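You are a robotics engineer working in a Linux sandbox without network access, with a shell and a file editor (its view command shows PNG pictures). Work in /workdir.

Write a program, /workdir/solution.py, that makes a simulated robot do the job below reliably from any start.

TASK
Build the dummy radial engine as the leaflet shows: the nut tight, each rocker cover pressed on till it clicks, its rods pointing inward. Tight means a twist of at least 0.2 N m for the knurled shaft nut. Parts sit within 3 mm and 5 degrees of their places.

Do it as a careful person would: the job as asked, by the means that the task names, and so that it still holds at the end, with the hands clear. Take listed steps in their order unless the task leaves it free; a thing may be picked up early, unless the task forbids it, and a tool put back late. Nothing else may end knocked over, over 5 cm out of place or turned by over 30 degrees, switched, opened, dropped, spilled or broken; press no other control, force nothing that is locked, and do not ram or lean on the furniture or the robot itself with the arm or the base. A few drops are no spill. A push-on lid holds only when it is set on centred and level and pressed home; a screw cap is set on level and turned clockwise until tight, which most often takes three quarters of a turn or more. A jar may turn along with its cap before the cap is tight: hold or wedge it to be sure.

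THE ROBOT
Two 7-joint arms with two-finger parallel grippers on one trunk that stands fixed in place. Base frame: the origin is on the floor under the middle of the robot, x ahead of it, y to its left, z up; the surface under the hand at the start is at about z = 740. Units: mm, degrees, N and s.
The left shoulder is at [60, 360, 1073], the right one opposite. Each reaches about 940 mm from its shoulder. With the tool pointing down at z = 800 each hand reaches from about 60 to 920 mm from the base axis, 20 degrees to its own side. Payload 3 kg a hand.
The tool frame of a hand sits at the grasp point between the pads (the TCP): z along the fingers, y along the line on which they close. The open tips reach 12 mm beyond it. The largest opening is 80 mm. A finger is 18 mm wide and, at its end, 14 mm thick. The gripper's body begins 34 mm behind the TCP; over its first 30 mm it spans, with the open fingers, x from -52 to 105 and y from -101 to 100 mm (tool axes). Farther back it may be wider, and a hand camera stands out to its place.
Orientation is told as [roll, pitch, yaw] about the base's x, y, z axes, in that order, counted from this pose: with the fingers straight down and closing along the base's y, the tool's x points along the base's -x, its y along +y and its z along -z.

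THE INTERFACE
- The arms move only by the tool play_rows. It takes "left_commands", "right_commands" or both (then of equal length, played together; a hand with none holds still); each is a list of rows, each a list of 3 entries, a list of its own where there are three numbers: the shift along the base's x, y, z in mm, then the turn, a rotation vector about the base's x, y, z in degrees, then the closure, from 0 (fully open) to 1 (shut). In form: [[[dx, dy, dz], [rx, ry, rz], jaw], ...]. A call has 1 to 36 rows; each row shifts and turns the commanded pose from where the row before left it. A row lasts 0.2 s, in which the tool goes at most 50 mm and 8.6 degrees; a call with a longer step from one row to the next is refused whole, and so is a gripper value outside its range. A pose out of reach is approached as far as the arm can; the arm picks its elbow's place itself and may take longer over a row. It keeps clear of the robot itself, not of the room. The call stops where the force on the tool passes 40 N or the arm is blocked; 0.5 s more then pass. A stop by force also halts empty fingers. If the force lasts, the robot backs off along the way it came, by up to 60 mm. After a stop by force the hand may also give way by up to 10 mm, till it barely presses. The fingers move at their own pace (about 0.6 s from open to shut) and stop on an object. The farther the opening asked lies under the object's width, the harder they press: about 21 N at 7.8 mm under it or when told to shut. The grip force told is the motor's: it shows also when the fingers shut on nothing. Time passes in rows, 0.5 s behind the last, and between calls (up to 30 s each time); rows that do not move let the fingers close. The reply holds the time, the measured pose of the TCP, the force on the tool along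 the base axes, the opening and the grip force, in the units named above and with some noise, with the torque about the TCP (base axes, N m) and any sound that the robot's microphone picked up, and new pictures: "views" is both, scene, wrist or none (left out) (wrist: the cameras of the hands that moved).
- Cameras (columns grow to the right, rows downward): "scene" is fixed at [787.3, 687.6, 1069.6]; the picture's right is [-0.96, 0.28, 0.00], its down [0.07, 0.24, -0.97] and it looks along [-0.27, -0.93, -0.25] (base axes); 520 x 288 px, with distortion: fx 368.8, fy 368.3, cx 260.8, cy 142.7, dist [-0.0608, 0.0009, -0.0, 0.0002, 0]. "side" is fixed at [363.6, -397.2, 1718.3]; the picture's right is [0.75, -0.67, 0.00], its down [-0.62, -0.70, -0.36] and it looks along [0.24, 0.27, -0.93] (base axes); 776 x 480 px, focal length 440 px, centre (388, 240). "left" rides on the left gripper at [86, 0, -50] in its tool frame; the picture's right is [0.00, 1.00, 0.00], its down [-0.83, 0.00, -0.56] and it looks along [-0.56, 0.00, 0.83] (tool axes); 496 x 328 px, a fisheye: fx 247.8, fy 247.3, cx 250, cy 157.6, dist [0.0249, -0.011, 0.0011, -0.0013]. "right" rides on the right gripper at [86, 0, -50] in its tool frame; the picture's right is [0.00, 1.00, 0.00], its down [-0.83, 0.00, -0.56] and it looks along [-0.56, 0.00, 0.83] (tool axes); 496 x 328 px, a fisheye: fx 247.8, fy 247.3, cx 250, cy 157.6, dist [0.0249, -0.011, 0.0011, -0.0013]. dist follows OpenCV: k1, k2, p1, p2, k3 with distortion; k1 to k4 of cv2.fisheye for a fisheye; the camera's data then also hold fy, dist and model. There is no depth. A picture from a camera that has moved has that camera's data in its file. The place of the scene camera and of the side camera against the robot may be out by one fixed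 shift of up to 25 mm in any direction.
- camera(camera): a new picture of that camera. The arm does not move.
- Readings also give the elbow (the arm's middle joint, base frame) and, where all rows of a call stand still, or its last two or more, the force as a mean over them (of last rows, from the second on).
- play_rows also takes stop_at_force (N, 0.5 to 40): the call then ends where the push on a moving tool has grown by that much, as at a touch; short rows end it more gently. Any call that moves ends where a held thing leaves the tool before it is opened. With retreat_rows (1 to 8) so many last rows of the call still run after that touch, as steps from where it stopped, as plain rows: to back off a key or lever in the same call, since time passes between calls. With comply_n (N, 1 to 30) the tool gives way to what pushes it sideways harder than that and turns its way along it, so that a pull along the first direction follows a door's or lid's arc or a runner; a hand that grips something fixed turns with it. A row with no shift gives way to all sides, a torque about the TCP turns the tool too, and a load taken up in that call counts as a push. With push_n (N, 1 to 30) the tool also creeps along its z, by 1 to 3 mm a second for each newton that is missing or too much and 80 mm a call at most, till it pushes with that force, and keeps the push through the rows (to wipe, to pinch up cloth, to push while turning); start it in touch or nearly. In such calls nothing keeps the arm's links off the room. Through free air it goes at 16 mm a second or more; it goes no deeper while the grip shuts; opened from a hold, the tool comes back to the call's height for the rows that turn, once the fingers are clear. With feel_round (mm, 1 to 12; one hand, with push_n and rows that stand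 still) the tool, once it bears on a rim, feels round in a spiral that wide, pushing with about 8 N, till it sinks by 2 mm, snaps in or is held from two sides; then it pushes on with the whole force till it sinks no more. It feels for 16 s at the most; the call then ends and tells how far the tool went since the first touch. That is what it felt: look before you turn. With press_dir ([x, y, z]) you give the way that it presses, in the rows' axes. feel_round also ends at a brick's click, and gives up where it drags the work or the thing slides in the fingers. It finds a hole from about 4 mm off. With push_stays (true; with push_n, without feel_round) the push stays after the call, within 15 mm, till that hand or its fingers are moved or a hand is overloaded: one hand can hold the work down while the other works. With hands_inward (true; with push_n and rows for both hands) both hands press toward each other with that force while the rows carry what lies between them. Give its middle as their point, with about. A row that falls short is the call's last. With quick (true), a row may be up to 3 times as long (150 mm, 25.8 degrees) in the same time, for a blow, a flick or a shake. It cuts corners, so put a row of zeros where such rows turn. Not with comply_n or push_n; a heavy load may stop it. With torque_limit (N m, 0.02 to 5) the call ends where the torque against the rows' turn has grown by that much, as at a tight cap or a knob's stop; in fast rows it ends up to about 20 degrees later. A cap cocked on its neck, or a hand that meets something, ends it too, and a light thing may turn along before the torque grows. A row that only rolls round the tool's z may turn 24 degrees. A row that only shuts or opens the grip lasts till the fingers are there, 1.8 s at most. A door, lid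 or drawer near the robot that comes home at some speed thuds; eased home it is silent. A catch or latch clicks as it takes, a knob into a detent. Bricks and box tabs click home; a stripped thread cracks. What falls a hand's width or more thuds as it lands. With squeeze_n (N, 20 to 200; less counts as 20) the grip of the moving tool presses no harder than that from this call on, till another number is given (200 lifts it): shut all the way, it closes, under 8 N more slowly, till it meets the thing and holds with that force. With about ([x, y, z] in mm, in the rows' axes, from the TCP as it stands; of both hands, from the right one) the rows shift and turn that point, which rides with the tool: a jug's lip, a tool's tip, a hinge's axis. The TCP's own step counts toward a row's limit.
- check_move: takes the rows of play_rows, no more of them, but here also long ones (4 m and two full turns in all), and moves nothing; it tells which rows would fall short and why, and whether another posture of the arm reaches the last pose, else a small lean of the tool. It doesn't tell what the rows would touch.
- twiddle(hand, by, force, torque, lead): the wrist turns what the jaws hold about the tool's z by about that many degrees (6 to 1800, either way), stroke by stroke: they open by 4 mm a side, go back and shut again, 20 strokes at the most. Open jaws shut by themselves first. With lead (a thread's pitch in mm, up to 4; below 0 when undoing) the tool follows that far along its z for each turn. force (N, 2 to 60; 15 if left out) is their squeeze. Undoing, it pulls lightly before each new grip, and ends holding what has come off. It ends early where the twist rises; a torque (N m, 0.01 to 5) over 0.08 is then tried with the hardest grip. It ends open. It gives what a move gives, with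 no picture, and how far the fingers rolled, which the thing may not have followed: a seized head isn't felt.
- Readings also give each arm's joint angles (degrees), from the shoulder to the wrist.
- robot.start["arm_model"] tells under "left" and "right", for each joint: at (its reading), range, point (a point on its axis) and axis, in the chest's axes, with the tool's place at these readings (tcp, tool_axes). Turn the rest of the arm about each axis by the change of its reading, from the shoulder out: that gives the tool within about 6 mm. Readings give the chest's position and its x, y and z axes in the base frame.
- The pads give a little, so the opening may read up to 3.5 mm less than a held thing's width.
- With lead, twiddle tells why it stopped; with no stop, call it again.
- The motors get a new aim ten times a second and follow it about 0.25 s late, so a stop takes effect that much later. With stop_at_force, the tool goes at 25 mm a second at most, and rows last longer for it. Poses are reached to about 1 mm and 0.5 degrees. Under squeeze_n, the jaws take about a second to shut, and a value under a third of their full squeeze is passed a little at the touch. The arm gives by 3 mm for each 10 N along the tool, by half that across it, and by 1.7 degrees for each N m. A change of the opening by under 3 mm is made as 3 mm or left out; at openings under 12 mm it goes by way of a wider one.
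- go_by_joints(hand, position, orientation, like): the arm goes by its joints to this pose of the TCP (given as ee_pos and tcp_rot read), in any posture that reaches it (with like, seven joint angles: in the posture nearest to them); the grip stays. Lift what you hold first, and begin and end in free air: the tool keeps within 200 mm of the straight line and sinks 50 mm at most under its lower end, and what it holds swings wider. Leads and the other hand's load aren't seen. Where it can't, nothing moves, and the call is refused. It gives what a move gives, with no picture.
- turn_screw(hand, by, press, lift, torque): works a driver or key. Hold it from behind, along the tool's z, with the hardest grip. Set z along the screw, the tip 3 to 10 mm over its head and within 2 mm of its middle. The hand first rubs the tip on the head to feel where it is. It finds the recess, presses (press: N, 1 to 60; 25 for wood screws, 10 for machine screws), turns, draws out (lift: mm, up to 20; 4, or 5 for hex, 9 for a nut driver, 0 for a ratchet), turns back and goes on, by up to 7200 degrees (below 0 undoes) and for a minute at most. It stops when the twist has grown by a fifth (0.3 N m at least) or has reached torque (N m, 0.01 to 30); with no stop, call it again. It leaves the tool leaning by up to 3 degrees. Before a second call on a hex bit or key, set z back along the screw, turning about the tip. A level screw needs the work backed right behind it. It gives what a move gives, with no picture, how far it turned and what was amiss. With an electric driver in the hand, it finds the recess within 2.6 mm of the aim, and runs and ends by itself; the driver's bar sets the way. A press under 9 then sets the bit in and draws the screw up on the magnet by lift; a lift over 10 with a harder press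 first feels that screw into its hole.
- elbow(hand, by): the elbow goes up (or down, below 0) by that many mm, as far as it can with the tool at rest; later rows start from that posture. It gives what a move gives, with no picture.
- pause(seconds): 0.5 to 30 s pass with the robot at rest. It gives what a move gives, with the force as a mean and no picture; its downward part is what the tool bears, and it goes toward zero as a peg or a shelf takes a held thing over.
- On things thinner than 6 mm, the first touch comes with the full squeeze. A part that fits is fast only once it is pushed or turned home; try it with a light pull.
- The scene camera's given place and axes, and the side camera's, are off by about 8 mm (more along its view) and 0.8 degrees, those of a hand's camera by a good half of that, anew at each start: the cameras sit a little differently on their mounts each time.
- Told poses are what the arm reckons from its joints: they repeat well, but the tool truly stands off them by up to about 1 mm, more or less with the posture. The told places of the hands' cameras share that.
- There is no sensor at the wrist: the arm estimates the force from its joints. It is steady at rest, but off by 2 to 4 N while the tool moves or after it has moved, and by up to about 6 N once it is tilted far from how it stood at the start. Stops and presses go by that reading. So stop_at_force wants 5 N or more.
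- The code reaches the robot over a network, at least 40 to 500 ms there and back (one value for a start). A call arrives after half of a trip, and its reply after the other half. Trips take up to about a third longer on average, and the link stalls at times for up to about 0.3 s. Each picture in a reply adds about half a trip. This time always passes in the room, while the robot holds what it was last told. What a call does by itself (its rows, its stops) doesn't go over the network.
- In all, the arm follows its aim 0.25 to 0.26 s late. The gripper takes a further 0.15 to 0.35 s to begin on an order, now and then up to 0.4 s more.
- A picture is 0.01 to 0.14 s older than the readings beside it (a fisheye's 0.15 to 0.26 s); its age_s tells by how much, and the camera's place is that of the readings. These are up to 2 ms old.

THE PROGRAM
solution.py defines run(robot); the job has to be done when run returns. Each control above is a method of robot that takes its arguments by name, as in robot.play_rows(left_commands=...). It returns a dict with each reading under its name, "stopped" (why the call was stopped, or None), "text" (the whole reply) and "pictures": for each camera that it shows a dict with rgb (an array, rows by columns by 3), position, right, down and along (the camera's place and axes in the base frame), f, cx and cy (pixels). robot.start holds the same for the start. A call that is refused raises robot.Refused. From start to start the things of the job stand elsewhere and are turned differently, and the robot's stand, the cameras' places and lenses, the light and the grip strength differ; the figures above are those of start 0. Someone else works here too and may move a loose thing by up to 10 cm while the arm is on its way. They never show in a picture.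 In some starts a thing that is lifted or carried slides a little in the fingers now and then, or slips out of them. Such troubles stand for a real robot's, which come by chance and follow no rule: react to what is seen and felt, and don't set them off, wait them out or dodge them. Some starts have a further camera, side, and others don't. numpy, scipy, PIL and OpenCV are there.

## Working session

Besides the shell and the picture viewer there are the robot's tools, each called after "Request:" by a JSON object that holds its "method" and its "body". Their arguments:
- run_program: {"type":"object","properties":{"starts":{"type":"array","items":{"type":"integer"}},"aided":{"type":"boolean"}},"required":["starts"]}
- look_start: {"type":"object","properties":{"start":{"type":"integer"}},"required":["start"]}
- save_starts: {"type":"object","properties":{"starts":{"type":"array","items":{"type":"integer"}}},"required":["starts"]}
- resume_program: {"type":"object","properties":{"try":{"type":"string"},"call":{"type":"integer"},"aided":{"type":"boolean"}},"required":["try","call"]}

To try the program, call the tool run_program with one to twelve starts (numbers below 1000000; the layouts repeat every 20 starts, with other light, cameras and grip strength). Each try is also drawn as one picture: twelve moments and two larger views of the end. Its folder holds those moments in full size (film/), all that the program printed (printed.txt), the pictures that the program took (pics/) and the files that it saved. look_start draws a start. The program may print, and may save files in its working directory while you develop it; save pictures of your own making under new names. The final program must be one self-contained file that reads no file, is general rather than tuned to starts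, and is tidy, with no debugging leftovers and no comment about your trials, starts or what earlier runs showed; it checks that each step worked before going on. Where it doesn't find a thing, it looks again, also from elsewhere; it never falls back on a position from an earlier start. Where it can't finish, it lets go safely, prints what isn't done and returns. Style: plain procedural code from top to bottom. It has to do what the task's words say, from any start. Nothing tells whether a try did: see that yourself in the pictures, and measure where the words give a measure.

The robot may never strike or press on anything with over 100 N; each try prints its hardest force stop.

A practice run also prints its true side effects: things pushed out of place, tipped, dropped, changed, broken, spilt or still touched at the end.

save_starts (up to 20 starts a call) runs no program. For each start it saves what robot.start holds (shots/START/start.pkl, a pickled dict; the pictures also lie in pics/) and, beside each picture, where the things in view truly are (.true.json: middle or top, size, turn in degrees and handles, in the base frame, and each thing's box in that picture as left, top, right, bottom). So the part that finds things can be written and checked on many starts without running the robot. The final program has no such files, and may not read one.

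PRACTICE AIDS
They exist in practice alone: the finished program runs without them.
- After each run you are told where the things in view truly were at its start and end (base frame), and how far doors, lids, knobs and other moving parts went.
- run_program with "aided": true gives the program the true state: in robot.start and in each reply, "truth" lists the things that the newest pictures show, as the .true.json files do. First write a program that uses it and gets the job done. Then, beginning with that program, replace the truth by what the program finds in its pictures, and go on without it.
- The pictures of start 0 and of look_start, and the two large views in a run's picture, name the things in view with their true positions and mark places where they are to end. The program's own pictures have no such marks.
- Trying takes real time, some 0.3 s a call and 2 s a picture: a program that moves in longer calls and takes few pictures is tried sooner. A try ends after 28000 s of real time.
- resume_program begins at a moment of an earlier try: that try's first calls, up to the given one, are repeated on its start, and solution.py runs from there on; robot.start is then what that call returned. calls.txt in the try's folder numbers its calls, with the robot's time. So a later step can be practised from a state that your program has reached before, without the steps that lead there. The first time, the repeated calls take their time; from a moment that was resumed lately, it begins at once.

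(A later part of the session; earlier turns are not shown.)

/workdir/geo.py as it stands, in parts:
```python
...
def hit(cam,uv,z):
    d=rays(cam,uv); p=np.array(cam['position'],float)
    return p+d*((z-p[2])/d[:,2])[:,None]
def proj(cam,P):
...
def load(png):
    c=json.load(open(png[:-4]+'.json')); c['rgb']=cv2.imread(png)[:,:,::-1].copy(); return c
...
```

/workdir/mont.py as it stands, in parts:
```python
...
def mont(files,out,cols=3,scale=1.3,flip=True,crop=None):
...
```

```bash
cd /workdir; ls; cat lib.py; cat geo.py; cat mont.py; ls runs
```

```text
__pycache__
geo.py
lib.py
mont.py
nut.pkl
pics
runs
shots
solution.py
start0
summ.py
v
import numpy as np, pickle
from scipy.spatial.transform import Rotation as Rot
R0=np.diag([-1.,1,-1])
S={'jaw':{'left':0,'right':0},'pics':[]}
def rot(r): return Rot.from_euler('xyz',r,degrees=True)
def ypr(yaw,pitch=0,roll=0):
    return Rot.from_euler('z',yaw,degrees=True)*Rot.from_euler('y',pitch,degrees=True)*Rot.from_euler('x',roll,degrees=True)
def init(robot):
    S['robot']=robot; S['s']=robot.start; S['pics']=[]; sync('left'); sync('right')
def sync(h): S['cmd'+h]=(np.array(S['s'][h+'_ee_pos']),rot(S['s'][h+'_tcp_rot']))
def keep(s,tag=''):
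    S['s']=s
    for c,p in (s.get('pictures') or {}).items():
        p=dict(p); p['cam']=c; p['tag']=tag
        if c in('left','right'):
            p['ee']=s[c+'_ee_pos']; p['rpy']=s[c+'_tcp_rot']; p['opening']=s[c+'_opening']; p['q']=s[c+'_joint angles']
        p['truth']=s.get('truth')
        S['pics'].append(p)
    return s
def save(): pickle.dump(S['pics'],open('pics.pkl','wb'))
def show(hand,s,msg=''):
    print(hand[0],msg,s[hand+'_ee_pos'],s[hand+'_tcp_rot'],'F',s.get(hand+'_mean force',s[hand+'_force']),'op',s[hand+'_opening'],s[hand+'_grasp_force'],'q',np.round(s[hand+'_joint angles']).astype(int).tolist(),s['stopped'],s['clock'])
def move(hand,p,r,jaw=None,views='none',still=2,via=None,tag='',step=35,**kw):
    robot=S['robot']; s=S['s']
    if jaw is not None: S['jaw'][hand]=jaw
    jaw=S['jaw'][hand]
    if not isinstance(r,Rot): r=ypr(r)
    p0,r0=S['cmd'+hand]
    d=np.array(p)-p0; rv=(r*r0.inv()).as_rotvec(degrees=True)
    n=int(max(np.linalg.norm(d)/step,np.linalg.norm(rv)/8))+1
    rows=[[list(d/n),list(rv/n),jaw]]*n+[[[0,0,0],[0,0,0],jaw]]*still
    s=keep(robot.play_rows(**{hand+'_commands':rows},views=views,**kw),tag)
    show(hand,s,str(np.round(p,1).tolist())+'->')
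    S['cmd'+hand]=(np.array(p,float),r)
    if s['stopped'] or np.linalg.norm(np.array(s[hand+'_ee_pos'])-p)>2.5: print('  SYNC',s['text'].split('\n')[0]); sync(hand)
    return s
def grip(hand,jaw,n=5,views='none',tag='',**kw):
    S['jaw'][hand]=jaw
    s=keep(S['robot'].play_rows(**{hand+'_commands':[[[0,0,0],[0,0,0],jaw]]*n},views=views,**kw),tag)
    show(hand,s,'grip'); return s
def campose(target,dist,r):
    R=r.as_matrix()@R0
    along=R@np.array([-.5622,0,.827])
    return np.array(target)-dist*along-R@np.array([86,0,-50.])
def camto(hand,target,dist,r,tag=''):
    if not isinstance(r,Rot): r=ypr(r)
    return move(hand,campose(target,dist,r),r,views='wrist',tag=tag,still=3)
def snap(c,tag=''):
    s=keep(S['robot'].play_rows(**{c+'_commands':[[[0,0,0],[0,0,0],S['jaw'][c]]]},views='wrist'),tag); show(c,s,'snap'); return s

from scipy.optimize import least_squares
def fk(model,q):
    R=np.eye(3); t=np.zeros(3); pts=[]; axes=[]
    for p,a,d in zip(model['point'],model['axis'],np.radians(np.array(q)-model['at'])):
        p=np.array(p); a=np.array(a)/np.linalg.norm(a)
        pts.append(R@p+t); axes.append(R@a)
        K=np.array([[0,-a[2],a[1]],[a[2],0,-a[0]],[-a[1],a[0],0]])
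        Q=np.eye(3)+np.sin(d)*K+(1-np.cos(d))*K@K
        t=t+R@(p-Q@p); R=R@Q
    c=np.array([0,0,1073.])
    return R@model['tcp']+t+c, R@np.array(model['tool_axes']).T, np.array(pts)+c, np.array(axes)
def ik(hand,p,r,yaw):
    m=S['robot'].start['arm_model'][hand]; sg=1 if hand=='right' else -1
    R=r.as_matrix()@R0; lo,hi=np.array(m['range']).T
    j1=sg*np.degrees(np.arctan2(p[1]+sg*360,p[0]-60))
    q0=np.clip([j1,20,0,125,0,35,j1-sg*yaw],lo+5,hi-5)
    def res(q):
        t,Q,pts,ax=fk(m,q)
        return np.r_[t-p,200*Rot.from_matrix(Q@R.T).as_rotvec(),0.01*q[2],0.5*ax[3][2]]
    o=least_squares(res,q0,bounds=(lo+4,hi-4))
    return o.x,np.abs(o.fun[:6]).max()
def goj(hand,p,yaw,pitch=0,roll=0):
    r=ypr(yaw,pitch,roll); q,e=ik(hand,np.array(p,float),r,yaw)
    try:
        s=keep(S['robot'].go_by_joints(hand=hand,position=[float(v) for v in p],orientation=r.as_euler('xyz',degrees=True).tolist(),like=q.tolist()))
    except S['robot'].Refused as x:
        print('REFUSED',p,yaw,q.round(),e,x); return None
    show(hand,s,f'J {np.round(p,1).tolist()} {yaw} like {q.round().astype(int).tolist()} e{e:.1f}')
    S['cmd'+hand]=(np.array(p,float),r)
    return s
def camj(hand,cpos,yaw,pitch,tag=''):
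    R=ypr(yaw,pitch).as_matrix()@R0
    if goj(hand,np.array(cpos)-R@[86,0,-50.],yaw,pitch): snap(hand,tag)
import numpy as np, cv2, json, pickle
def rays(cam, uv):
    uv=np.asarray(uv,float).reshape(-1,2)
    f=cam['f']; fy=cam.get('fy',f)
    x=(uv[:,0]-cam['cx'])/f; y=(uv[:,1]-cam['cy'])/fy
    m=cam.get('model')
    if m=='fisheye':
        k=cam['dist']; rd=np.hypot(x,y); th=rd.copy()
        for _ in range(8):
            t2=th*th
            th=rd/(1+t2*(k[0]+t2*(k[1]+t2*(k[2]+t2*k[3]))))
        s=np.sin(th)/np.maximum(rd,1e-9)
        d=np.stack([x*s,y*s,np.cos(th)],1)
    elif m=='radial':
        K=np.array([[f,0,cam['cx']],[0,fy,cam['cy']],[0,0,1]])
        p=cv2.undistortPoints(uv.reshape(-1,1,2),K,np.array(cam['dist'],float)).reshape(-1,2)
        d=np.c_[p,np.ones(len(p))]
    else:
        d=np.stack([x,y,np.ones_like(x)],1)
    R=np.array([cam['right'],cam['down'],cam['along']],float)
    d=d@R
    return d/np.linalg.norm(d,axis=1,keepdims=True)
def hit(cam,uv,z):
    d=rays(cam,uv); p=np.array(cam['position'],float)
    return p+d*((z-p[2])/d[:,2])[:,None]
def proj(cam,P):
    P=np.asarray(P,float); sh=P.shape[:-1]
    R=np.array([cam['right'],cam['down'],cam['along']],float)
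    c=(P.reshape(-1,3)-np.array(cam['position'],float))@R.T
    f=cam['f']; fy=cam.get('fy',f); m=cam.get('model')
    if m=='fisheye':
        r=np.hypot(c[:,0],c[:,1]); th=np.arctan2(r,c[:,2]); k=cam['dist']; t2=th*th
        s=th*(1+t2*(k[0]+t2*(k[1]+t2*(k[2]+t2*k[3]))))/np.maximum(r,1e-9)
        x=c[:,0]*s; y=c[:,1]*s
    else:
        x=c[:,0]/c[:,2]; y=c[:,1]/c[:,2]
        if m=='radial':
            k=cam['dist']; r2=x*x+y*y; g=1+k[0]*r2+k[1]*r2*r2
            x,y=x*g+2*k[2]*x*y+k[3]*(r2+2*x*x), y*g+k[2]*(r2+2*y*y)+2*k[3]*x*y
    return np.stack([cam['cx']+f*x,cam['cy']+fy*y],1).reshape(*sh,2)
def load(png):
    c=json.load(open(png[:-4]+'.json')); c['rgb']=cv2.imread(png)[:,:,::-1].copy(); return c
def ortho(cam,x0,x1,y0,y1,z,res=1.0):
    xs=np.arange(x1,x0,-res); ys=np.arange(y1,y0,-res)
    X,Y=np.meshgrid(xs,ys,indexing='ij')
    uv=proj(cam,np.stack([X,Y,np.full_like(X,z,dtype=float)],-1).astype(float)).astype(np.float32)
    return cv2.remap(cam['rgb'],uv[...,0],uv[...,1],cv2.INTER_CUBIC)
import glob
def survey(s): return pickle.load(open(glob.glob(f'/workdir/runs/00[67]_start{s}/pics.pkl')[0],'rb'))
def mosaic(P,x0,x1,y0,y1,z=740,res=2.):
    xs=np.arange(x1,x0,-res); ys=np.arange(y1,y0,-res)
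    X,Y=np.meshgrid(xs,ys,indexing='ij'); W=np.stack([X,Y,np.full_like(X,z,dtype=float)],-1).astype(float)
    best=np.full(X.shape,1e9); out=np.zeros(X.shape+(3,),np.uint8)
    for p in P:
        uv=proj(p,W).astype(np.float32)
        ok=(uv[...,0]>8)&(uv[...,0]<488)&(uv[...,1]>2)&((uv[...,1]<225)|((np.abs(uv[...,0]-250)<70)&(uv[...,1]<310)))
        d=np.where(ok,np.linalg.norm(W-p['position'],axis=-1),1e9)
        im=cv2.remap(p['rgb'],uv[...,0],uv[...,1],cv2.INTER_LINEAR)
        m=d<best; out[m]=im[m]; best[m]=d[m]
    return out
import sys,cv2,numpy as np,glob,os
def mont(files,out,cols=3,scale=1.3,flip=True,crop=None):
    ims=[]
    for f in files:
        im=cv2.imread(f) if isinstance(f,str) else f
        if crop: im=im[crop[1]:crop[3],crop[0]:crop[2]]
        if flip: im=im[::-1,::-1]
        im=cv2.resize(im,None,fx=scale,fy=scale,interpolation=cv2.INTER_CUBIC)
        if isinstance(f,str): cv2.putText(im,os.path.basename(f)[:-4],(3,14),0,0.5,(0,255,255),1)
        ims.append(im)
    while len(ims)%cols: ims.append(np.zeros_like(ims[0]))
    cv2.imwrite(out,np.vstack([np.hstack(ims[i:i+cols]) for i in range(0,len(ims),cols)]))
002_start0
003_start0
004_start19
004_start4
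004_start6
005_start6
006_start0
006_start1
006_start2
006_start3
006_start4
006_start5
006_start6
006_start7
006_start8
006_start9
007_start10
007_start11
007_start12
007_start13
007_start14
007_start15
007_start16
007_start17
007_start18
007_start19
```

View /workdir/start0/pics/000_side.png

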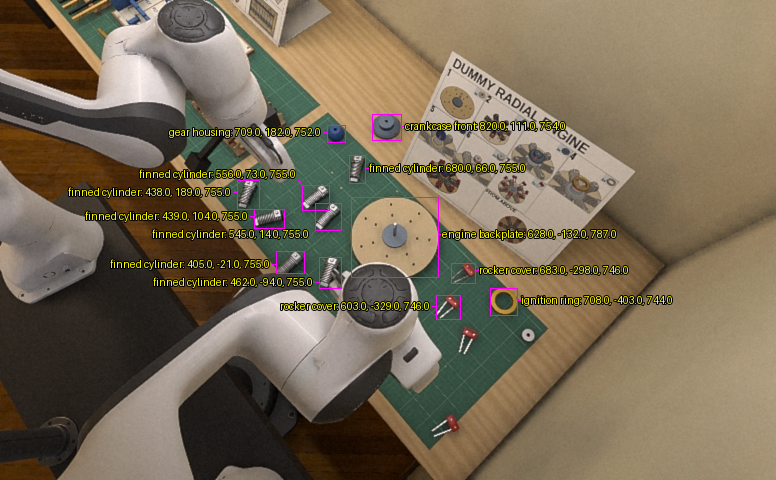

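```bash
cd /workdir; ls runs/002_start0/pics | head -50; ls v; python3 -c "
import pickle
for r in ['003_start0','004_start4','004_start19']:
    P=pickle.load(open(f'runs/{r}/pics.pkl','rb'))
    print(r,[(i,p['cam'][0],p['tag']) for i,p in enumerate(P)])
print(P[10]['truth'][:3])
"
```

```text
000_left.json
000_left.png
000_right.json
000_right.png
000_scene.json
000_scene.png
000_side.json
000_side.png
002_right.json
002_right.png
004_right.json
004_right.png
005_right.json
005_right.png
006_right.json
006_right.png
008_right.json
008_right.png
009_right.json
009_right.png
010_right.json
010_right.png
012_right.json
012_right.png
013_right.json
013_right.png
014_right.json
014_right.png
017_right.json
017_right.png
019_right.json
019_right.png
020_right.json
020_right.png
023_right.json
023_right.png
025_right.json
025_right.png
026_right.json
026_right.png
028_right.json
028_right.png
029_right.json
029_right.png
032_left.json
032_left.png
034_left.json
034_left.png
035_left.json
035_left.png
m1.png
m2.png
s0_left.png
s0_right.png
s0_scene.png
s0_side.png
sides0.png
sides1.png
003_start0 [(0, 'l', 'cyl above'), (1, 'l', 'cyl above'), (2, 'l', 'cyl open'), (3, 'l', 'cyl held'), (4, 'l', 'cyl lifted'), (5, 'r', 'cyl under'), (6, 'r', 'cyl under'), (7, 'r', 'cyl under'), (8, 'r', 'cyl under'), (9, 'l', 'gear open'), (10, 'l', 'gear held'), (11, 'r', 'gear under'), (12, 'r', 'gear under'), (13, 'l', 'crank open'), (14, 'l', 'crank held'), (15, 'r', 'crank under'), (16, 'r', 'crank under'), (17, 'r', 'cover above'), (18, 'r', 'cover open'), (19, 'r', 'cover held'), (20, 'r', 'cover lifted'), (21, 'l', 'cover under'), (22, 'l', 'cover under'), (23, 'l', 'cover under')]
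004_start4 [(0, 'r', 'plate'), (1, 'r', 'plate'), (2, 'r', 'plate'), (3, 'r', 'plate'), (4, 'r', 'plate'), (5, 'r', 'plate'), (6, 'r', 'plate'), (7, 'r', 'plate'), (8, 'r', 'plate'), (9, 'r', 'plate'), (10, 'r', 'plate'), (11, 'r', 'hover'), (12, 'r', 'hover'), (13, 'r', 'hover'), (14, 'r', 'hover'), (15, 'l', 'plate'), (16, 'l', 'plate'), (17, 'l', 'plate'), (18, 'l', 'plate'), (19, 'l', 'plate'), (20, 'l', 'plate'), (21, 'l', 'plate'), (22, 'l', 'plate'), (23, 'l', 'plate'), (24, 'l', 'plate'), (25, 'l', 'plate'), (26, 'l', 'hover'), (27, 'l', 'hover'), (28, 'l', 'hover'), (29, 'l', 'hover'), (30, 'l', 'cyl'), (31, 'l', 'cyl'), (32, 'l', 'cyl'), (33, 'l', 'cyl'), (34, 'l', 'cyl'), (35, 'l', 'cyl'), (36, 'l', 'cyl'), (37, 'l', 'cyl'), (38, 'l', 'cyl'), (39, 'l', 'cyl'), (40, 'l', 'cyl'), (41, 'l', 'cyl'), (42, 'l', 'cyl'), (43, 'l', 'crankcase front'), (44, 'l', 'crankcase front'), (45, 'l', 'crankcase front'), (46, 'l', 'crankcase front'), (47, 'l', 'crankcase front'), (48, 'l', 'gear housing'), (49, 'l', 'gear housing'), (50, 'l', 'gear housing'), (51, 'l', 'gear housing'), (52, 'l', 'gear housing'), (53, 'r', 'cover'), (54, 'r', 'cover'), (55, 'r', 'cover'), (56, 'r', 'cover'), (57, 'r', 'cover'), (58, 'r', 'cover'), (59, 'r', 'cover'), (60, 'r', 'cover'), (61, 'r', 'cover'), (62, 'r', 'ring'), (63, 'r', 'ring'), (64, 'r', 'ring'), (65, 'r', 'ring'), (66, 'r', 'ring'), (67, 'r', 'nut'), (68, 'r', 'nut'), (69, 'r', 'nut'), (70, 'r', 'nut'), (71, 'r', 'nut')]
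004_start19 [(0, 'r', 'plate'), (1, 'r', 'plate'), (2, 'r', 'plate'), (3, 'r', 'plate'), (4, 'r', 'plate'), (5, 'r', 'plate'), (6, 'r', 'plate'), (7, 'r', 'plate'), (8, 'r', 'plate'), (9, 'r', 'plate'), (10, 'r', 'plate'), (11, 'r', 'hover'), (12, 'r', 'hover'), (13, 'r', 'hover'), (14, 'r', 'hover'), (15, 'l', 'plate'), (16, 'l', 'plate'), (17, 'l', 'plate'), (18, 'l', 'plate'), (19, 'l', 'plate'), (20, 'l', 'plate'), (21, 'l', 'plate'), (22, 'l', 'plate'), (23, 'l', 'plate'), (24, 'l', 'plate'), (25, 'l', 'plate'), (26, 'l', 'hover'), (27, 'l', 'hover'), (28, 'l', 'hover'), (29, 'l', 'hover'), (30, 'l', 'cyl'), (31, 'l', 'cyl'), (32, 'l', 'cyl'), (33, 'l', 'cyl'), (34, 'l', 'cyl'), (35, 'l', 'cyl'), (36, 'l', 'cyl'), (37, 'l', 'cyl'), (38, 'l', 'cyl'), (39, 'l', 'cyl'), (40, 'l', 'cyl'), (41, 'l', 'cyl'), (42, 'l', 'cyl'), (43, 'l', 'crankcase front'), (44, 'l', 'crankcase front'), (45, 'l', 'crankcase front'), (46, 'l', 'crankcase front'), (47, 'l', 'crankcase front'), (48, 'l', 'gear housing'), (49, 'l', 'gear housing'), (50, 'l', 'gear housing'), (51, 'l', 'gear housing'), (52, 'l', 'gear housing'), (53, 'r', 'cover'), (54, 'r', 'cover'), (55, 'r', 'cover'), (56, 'r', 'cover'), (57, 'r', 'cover'), (58, 'r', 'cover'), (59, 'r', 'cover'), (60, 'r', 'cover'), (61, 'r', 'cover'), (62, 'r', 'ring'), (63, 'r', 'ring'), (64, 'r', 'ring'), (65, 'r', 'ring'), (66, 'r', 'ring'), (67, 'r', 'nut'), (68, 'r', 'nut'), (69, 'r', 'nut'), (70, 'r', 'nut'), (71, 'r', 'nut')]
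[{'name': 'engine backplate', 'centre': [557.0, -86.0, 787.0], 'size': [200.0, 200.0, 94.0], 'yaw': -84.0, 'tilt': 0, 'foot_top_z': [740.0, 834.0]}, {'name': 'finned cylinder', 'centre': [372.0, 25.0, 755.0], 'size': [66.0, 32.0, 30.0], 'yaw': 4.0, 'tilt': 0, 'foot_top_z': [740.0, 770.0]}, {'name': 'finned cylinder', 'centre': [467.0, 69.0, 755.0], 'size': [66.0, 32.0, 30.0], 'yaw': -19.0, 'tilt': 0, 'foot_top_z': [740.0, 770.0]}]
```

```bash
cd /workdir; cat > tmp1.py <<'E'
import pickle,cv2,numpy as np
from mont import mont
P=pickle.load(open('runs/004_start19/pics.pkl','rb'))
def bgr(p,i):
    im=p['rgb'][::-1,::-1,::-1].copy(); cv2.putText(im,str(i),(3,14),0,0.5,(0,255,255),1); return im
mont([bgr(P[i],i) for i in range(0,15)],'v/m1.png',cols=4,scale=0.8,flip=False)
mont([bgr(P[i],i) for i in range(30,43)],'v/m2.png',cols=4,scale=0.8,flip=False)
E
python3 tmp1.py
```

```text
(no output)
```

View /workdir/v/m1.png

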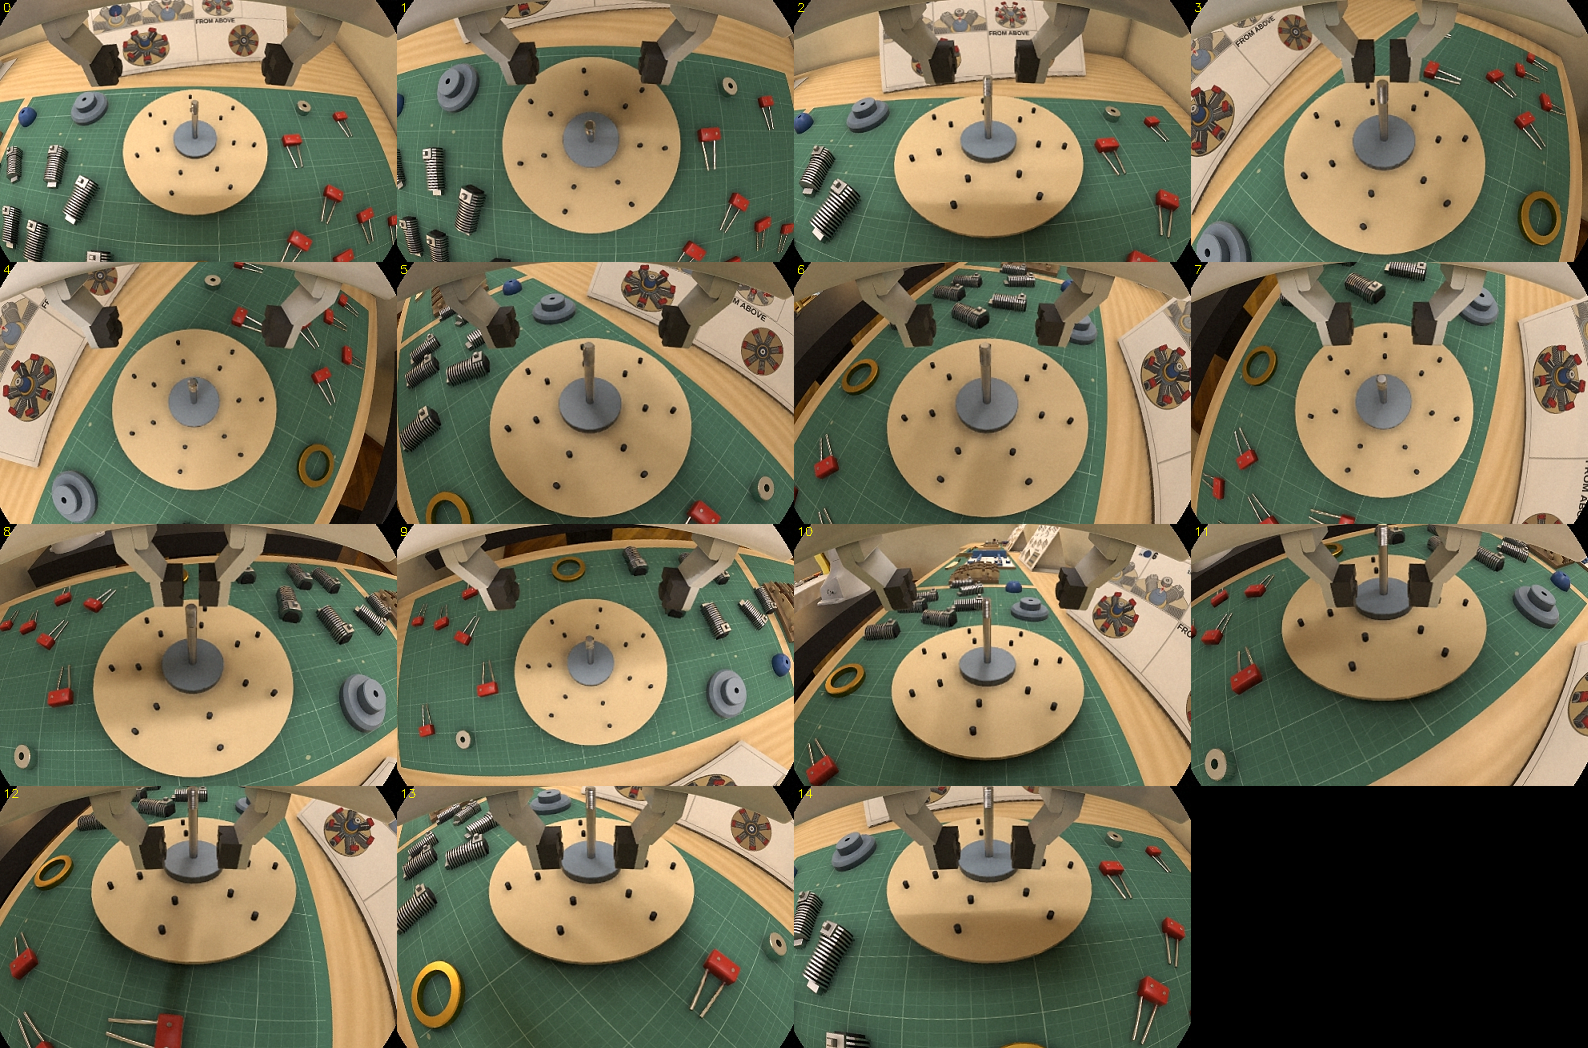

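View /workdir/v/m2.png

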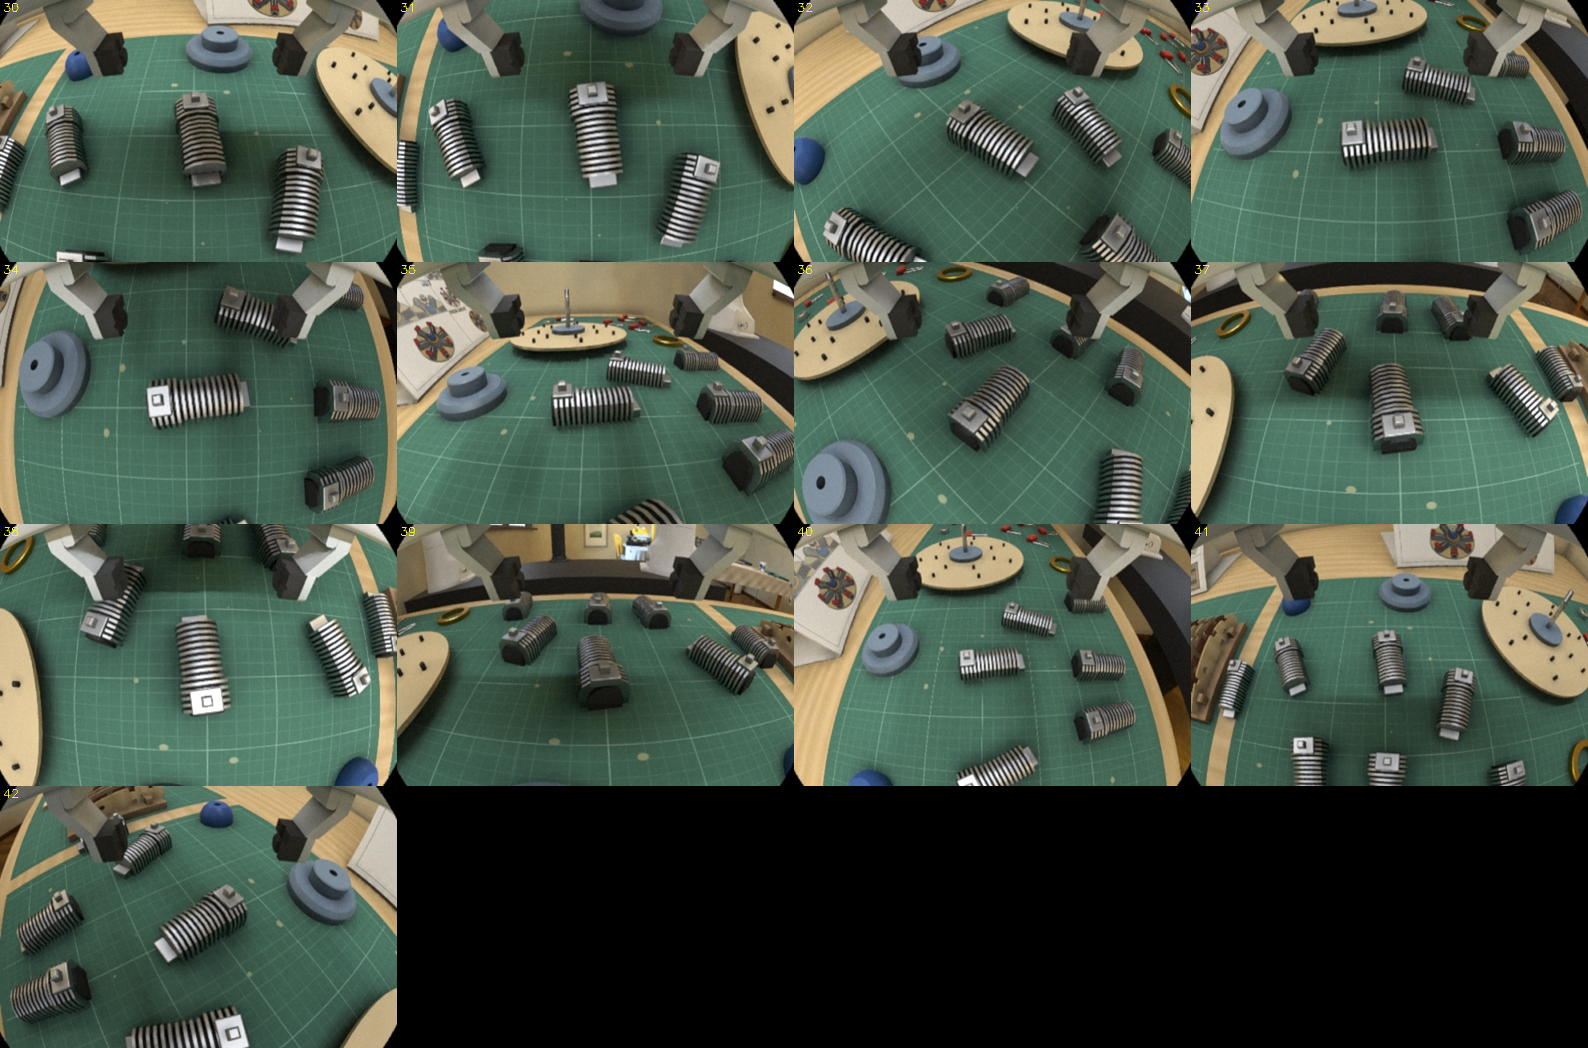

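```bash
cd /workdir; cat > ba.py <<'E'
import pickle,cv2,numpy as np,sys
from geo import *
from scipy.spatial.transform import Rotation as Rot
from scipy.optimize import least_squares
R0=np.diag([-1.,1,-1])
def toolR(p): return Rot.from_euler('xyz',p['rpy'],degrees=True).as_matrix()@R0
def fixcam(p,c):
    T=toolR(p); R=np.array([p['right'],p['down'],p['along']])
    Q=T@Rot.from_rotvec(c[3:6],degrees=True).as_matrix()@T.T
    R=R@Q.T
    o=dict(p); o['right'],o['down'],o['along']=R; o['position']=np.array(p['position'])+T@c[:3]
    return o
def pegs(x,y,a,r1,r2,z):
    t=np.radians(a+np.arange(7)*360/7)
    return np.array([[x+r*np.cos(k),y+r*np.sin(k),z] for k in t for r in(r1,r2)])
def blobs(p):
    g=p['rgb'].astype(np.float32); g=(g[...,0]+g[...,1])/2
    bg=cv2.morphologyEx(cv2.GaussianBlur(g,(0,0),1.0),cv2.MORPH_CLOSE,cv2.getStructuringElement(cv2.MORPH_ELLIPSE,(19,19)))
    d=1-g/np.maximum(bg,1)
    n,l,st,ce=cv2.connectedComponentsWithStats((d>0.35).astype(np.uint8))
    out=[]
    for i in range(1,n):
        x,y,w,h,a=st[i]
        if a<6 or a>220 or w>20 or h>22 or a<0.5*w*h or x<5 or y<5 or x+w>490 or y+h>322: continue
        sl=np.s_[y-4:y+h+4,x-4:x+w+4]
        m=(l[sl]==i).astype(np.uint8); m1=cv2.dilate(m,np.ones((3,3),np.uint8)); m2=cv2.dilate(m,np.ones((7,7),np.uint8))
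        ring=p['rgb'][sl][(m2>0)&(cv2.dilate(m,np.ones((5,5),np.uint8))==0)].astype(float)
        if (ring[:,0]<ring[:,2]*1.15).mean()>0.05 or ring[:,0].min()<0.65*np.median(ring[:,0]): continue
        dd=d[sl]; top=np.percentile(dd[m>0],70)
        wgt=np.clip((dd/top-0.25)/0.5,0,1)*m1
        yy,xx=np.mgrid[sl]
        out.append([(wgt*xx).sum()/wgt.sum(),(wgt*yy).sum()/wgt.sum(),wgt.sum()])
    return np.array(out).reshape(-1,3)
if __name__=='__main__':
  for s in (4,6,19):
    P=[p for p in pickle.load(open(f'runs/004_start{s}/pics.pkl','rb')) if p['tag'] in('plate','hover')]
    tr=[[t for t in p['truth'] if 'backplate' in t['name']] for p in P]
    print({(tuple(t[0]['centre']),t[0]['yaw']) for t in tr if t})
    t=tr[-1][0]
    B=[blobs(p) for p in P]
    x0,y0=t['centre'][:2]
    # angle
    W=np.vstack([hit(p,b[:,:2],768) for p,b in zip(P,B)])[:,:2]-[x0,y0]
    r=np.hypot(*W.T); m=(r>70)&(r<90); a0=np.degrees(np.angle(np.exp(7j*np.arctan2(W[m,1],W[m,0])).sum()))/7
    v=np.r_[x0,y0,a0,52,80,768,np.zeros(12),0,0,0,0]
    def model(v,p):
        L=p['cam']=='left'
        d=v[18:22]*L
        return proj(fixcam(p,v[12:18] if L else v[6:12]),pegs(v[0]+d[0],v[1]+d[1],v[2]+d[3],v[3],v[4],v[5]+d[2]))
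    for gate in (14,6,2.5):
        M=[]
        for p,b in zip(P,B):
            uv=model(v,p); D=np.linalg.norm(uv[:,None]-b[None,:,:2],axis=-1); j=D.argmin(1); k=np.where(D.min(1)<gate)[0]
            M.append((k,b[j[k],:2]))
        f=lambda v:np.concatenate([(model(v,p)[k]-b).ravel() for p,(k,b) in zip(P,M)])
        o=least_squares(f,v,loss='soft_l1',f_scale=0.7); v=o.x
    print(s,'n',len(o.fun)//2,'rms',np.sqrt((o.fun**2).mean()).round(3),'plate',v[:6].round(2),'yaw diff',(v[2]-t['yaw'])%(360/7))
    print('  R',v[6:12].round(2),' L',v[12:18].round(2),'L-R',v[18:].round(2))
    i=0
    print('  per view',end=' ')
    for p,(k,b) in zip(P,M):
        e=o.fun[i:i+2*len(k)].reshape(-1,2); i+=2*len(k)
        print(len(k),e.mean(0).round(1),e.std(0).max().round(2),end=' | ')
    print()
    pickle.dump(v,open(f'cal{s}.pkl','wb'))
E
python3 ba.py
```

```text
{((476.0, -90.0, 787.0), 95.0)}
4 n 376 rms 0.229 plate [475.63 -89.61 -21.18  51.99  79.99 762.85] yaw diff 38.10396220842266
  R [-0.19 -3.19  0.96 -0.19  0.2   0.2 ]  L [ 2.68  1.06  0.12 -0.09  0.1   0.01] L-R [ 1.06 -0.48  1.13 -0.05]
  per view 14 [0. 0.] 0.08 | 14 [0.1 0.1] 0.11 | 14 [0.1 0. ] 0.07 | 14 [-0.1  0. ] 0.24 | 14 [-0.1 -0.1] 0.09 | 14 [-0.1  0.1] 0.1 | 14 [ 0.1 -0.1] 0.08 | 13 [-0.2  0.1] 0.08 | 14 [0.2 0.1] 0.12 | 14 [-0. -0.] 0.08 | 12 [-0.1  0.1] 0.12 | 9 [-0.1  0.2] 0.13 | 9 [ 0.  -0.2] 0.16 | 9 [-0.1 -0.3] 0.17 | 9 [ 0.2 -0.2] 0.12 | 14 [-0.   0.1] 0.08 | 14 [-0.2  0.2] 0.08 | 13 [ 0.1 -0.2] 0.11 | 14 [-0.1 -0.1] 0.15 | 14 [ 0.  -0.1] 0.07 | 14 [-0.   0.1] 0.12 | 14 [0.3 0.3] 0.13 | 14 [ 0.3 -0.9] 0.25 | 13 [-0.  -0.1] 0.42 | 14 [0.1 0.2] 0.08 | 12 [-0.3 -0. ] 0.11 | 10 [-0.2  0.4] 0.1 | 9 [-0.1  0.2] 0.09 | 10 [-0.  -0.2] 0.11 | 10 [ 0.2 -0. ] 0.18 | 
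{((493.0, -72.0, 787.0), -93.0)}
6 n 341 rms 0.308 plate [492.58 -72.5   -3.05  52.03  80.07 762.36] yaw diff 38.51681804039734
  R [-3.7   3.41  3.36 -0.06 -0.23  0.05]  L [-2.03 -1.56 -1.06 -0.18 -0.1   0.23] L-R [ 1.24  0.85  2.95 -0.18]
  per view 14 [0.1 0.1] 0.12 | 14 [ 0.  -0.2] 0.08 | 12 [-0.1  0.2] 0.13 | 12 [-0.1 -0.3] 0.12 | 14 [0.1 0. ] 0.08 | 12 [-0.1  0.1] 0.15 | 13 [-0.  -0.3] 0.12 | 14 [-0.1  0.1] 0.09 | 14 [ 0.2 -0. ] 0.12 | 14 [-0.1  0.2] 0.09 | 12 [ 0.  -0.1] 0.08 | 7 [-0.1  0.1] 0.19 | 6 [0.2 0. ] 0.12 | 6 [-0.1  0.4] 0.09 | 6 [0. 0.] 0.09 | 12 [ 0.2 -0.1] 0.09 | 14 [0.1 0.1] 0.1 | 13 [0.2 0.3] 0.36 | 13 [0.1 0.1] 0.16 | 14 [ 0.2 -0.3] 0.15 | 12 [-0.1  0.4] 0.08 | 12 [ 0.1 -0.2] 0.12 | 14 [-0.4  1.5] 0.2 | 14 [ 0.1 -0.5] 0.2 | 14 [-0.2 -0.2] 0.12 | 12 [-0.3  0. ] 0.16 | 7 [-0.   0.1] 0.21 | 7 [ 0.  -0.4] 0.15 | 7 [-0.  -0.1] 0.11 | 6 [-0.1 -0.2] 0.09 | 
{((557.0, -86.0, 787.0), -84.0)}
19 n 343 rms 0.217 plate [557.28 -86.51   6.12  51.94  79.94 762.75] yaw diff 38.68796474841629
  R [-1.87 -3.26 -4.8  -0.13  0.26 -0.27]  L [-2.01  2.59  3.44 -0.16 -0.07  0.21] L-R [1.63 0.47 1.48 0.05]
  per view 13 [ 0.1 -0. ] 0.07 | 14 [-0.1  0.1] 0.07 | 12 [ 0.4 -0.1] 0.1 | 13 [0.  0.2] 0.15 | 14 [-0.1 -0.1] 0.06 | 12 [-0.2 -0. ] 0.12 | 12 [ 0.2 -0.2] 0.13 | 14 [-0.1 -0.2] 0.07 | 13 [-0.1  0.1] 0.14 | 14 [0.  0.2] 0.11 | 12 [0.1 0. ] 0.15 | 8 [0.2 0.2] 0.81 | 7 [-0.2  0.2] 0.08 | 6 [ 0.1 -0.2] 0.11 | 7 [ 0.1 -0.1] 0.13 | 12 [ 0.1 -0.1] 0.13 | 14 [-0.3  0.1] 0.08 | 12 [ 0.  -0.2] 0.19 | 12 [-0.3 -0. ] 0.15 | 14 [0.1 0.1] 0.08 | 12 [ 0.2 -0.1] 0.12 | 14 [-0.1 -0.2] 0.13 | 14 [ 0.  -0.2] 0.08 | 14 [0.2 0.4] 0.18 | 14 [0.  0.1] 0.08 | 11 [0.  0.2] 0.14 | 9 [-0.3  0.1] 0.4 | 7 [ 0.1 -0.1] 0.18 | 7 [ 0.1 -0.1] 0.11 | 6 [-0.1 -0.1] 0.22 | 
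```

```bash
cd /workdir
cat > meas.py <<'E'
import pickle,cv2,numpy as np
from geo import *
from ba import fixcam
def loadset(s):
    P=pickle.load(open(f'/workdir/runs/004_start{s}/pics.pkl','rb')); v=pickle.load(open(f'/workdir/cal{s}.pkl','rb'))
    out=[]
    for p in P:
        L=p['cam']=='left'; q=fixcam(p,v[12:18] if L else v[6:12])
        q['position']=q['position']-np.array([0,0,v[5]+v[20]*L-763.0])
        out.append(q)
    return out,v
def frame(x,y,yaw,z=740):
    a=np.radians(yaw); return np.array([x,y,z]),np.array([[np.cos(a),-np.sin(a),0],[np.sin(a),np.cos(a),0],[0,0,1]])
def plane(p,F,o,u,v,ur,vr,s=8,grid=5):
    us=np.arange(ur[0],ur[1],1/s); vs=np.arange(vr[1],vr[0],-1/s)
    U,V=np.meshgrid(us,vs)
    W=np.array(o)+U[...,None]*np.array(u)+V[...,None]*np.array(v)
    uv=proj(p,F[0]+W@F[1].T).astype(np.float32)
    im=cv2.remap(p['rgb'],uv[...,0],uv[...,1],cv2.INTER_LANCZOS4)[:,:,::-1].copy()
    im=(255*(im/255.)**0.75).astype(np.uint8)
    if grid:
      for a in range(int(np.ceil(ur[0]/grid))*grid,int(ur[1]),grid):
        for b in range(int(np.ceil(vr[0]/grid))*grid,int(vr[1]),grid):
            cv2.circle(im,(int((a-ur[0])*s),int((vr[1]-b)*s)),2 if a==0 or b==0 else 1,(0,255,255) if a%10==0 and b%10==0 else (0,128,255),-1)
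    return im
def near(p,name,i=None):
    c=[t for t in p['truth'] if name in t['name']]
    d=[np.linalg.norm(proj(p,np.array(t['centre']))-[250,157]) for t in c]
    return c[int(np.argmin(d))]
E
cat > tmp1.py <<'E'
from meas import *
from mont import mont
P,v=loadset(19)
t=near(P[31],'cyl'); print(t)
F=frame(*t['centre'][:2],t['yaw'])
ims=[plane(P[i],F,[0,0,25],[1,0,0],[0,1,0],(-42,42),(-24,24),s=9) for i in (31,34,38,37)]
ims+=[plane(P[i],F,[0,0,0],[1,0,0],[0,0,1],(-42,42),(-12,36),s=9) for i in (35,33)]
mont(ims,'v/m1.png',cols=2,scale=1,flip=False)
E
python3 tmp1.py
```

```text
{'name': 'finned cylinder', 'centre': [513.0, 131.0, 755.0], 'size': [66.0, 32.0, 30.0], 'yaw': 7.0, 'tilt': 0, 'foot_top_z': [740.0, 770.0]}
```

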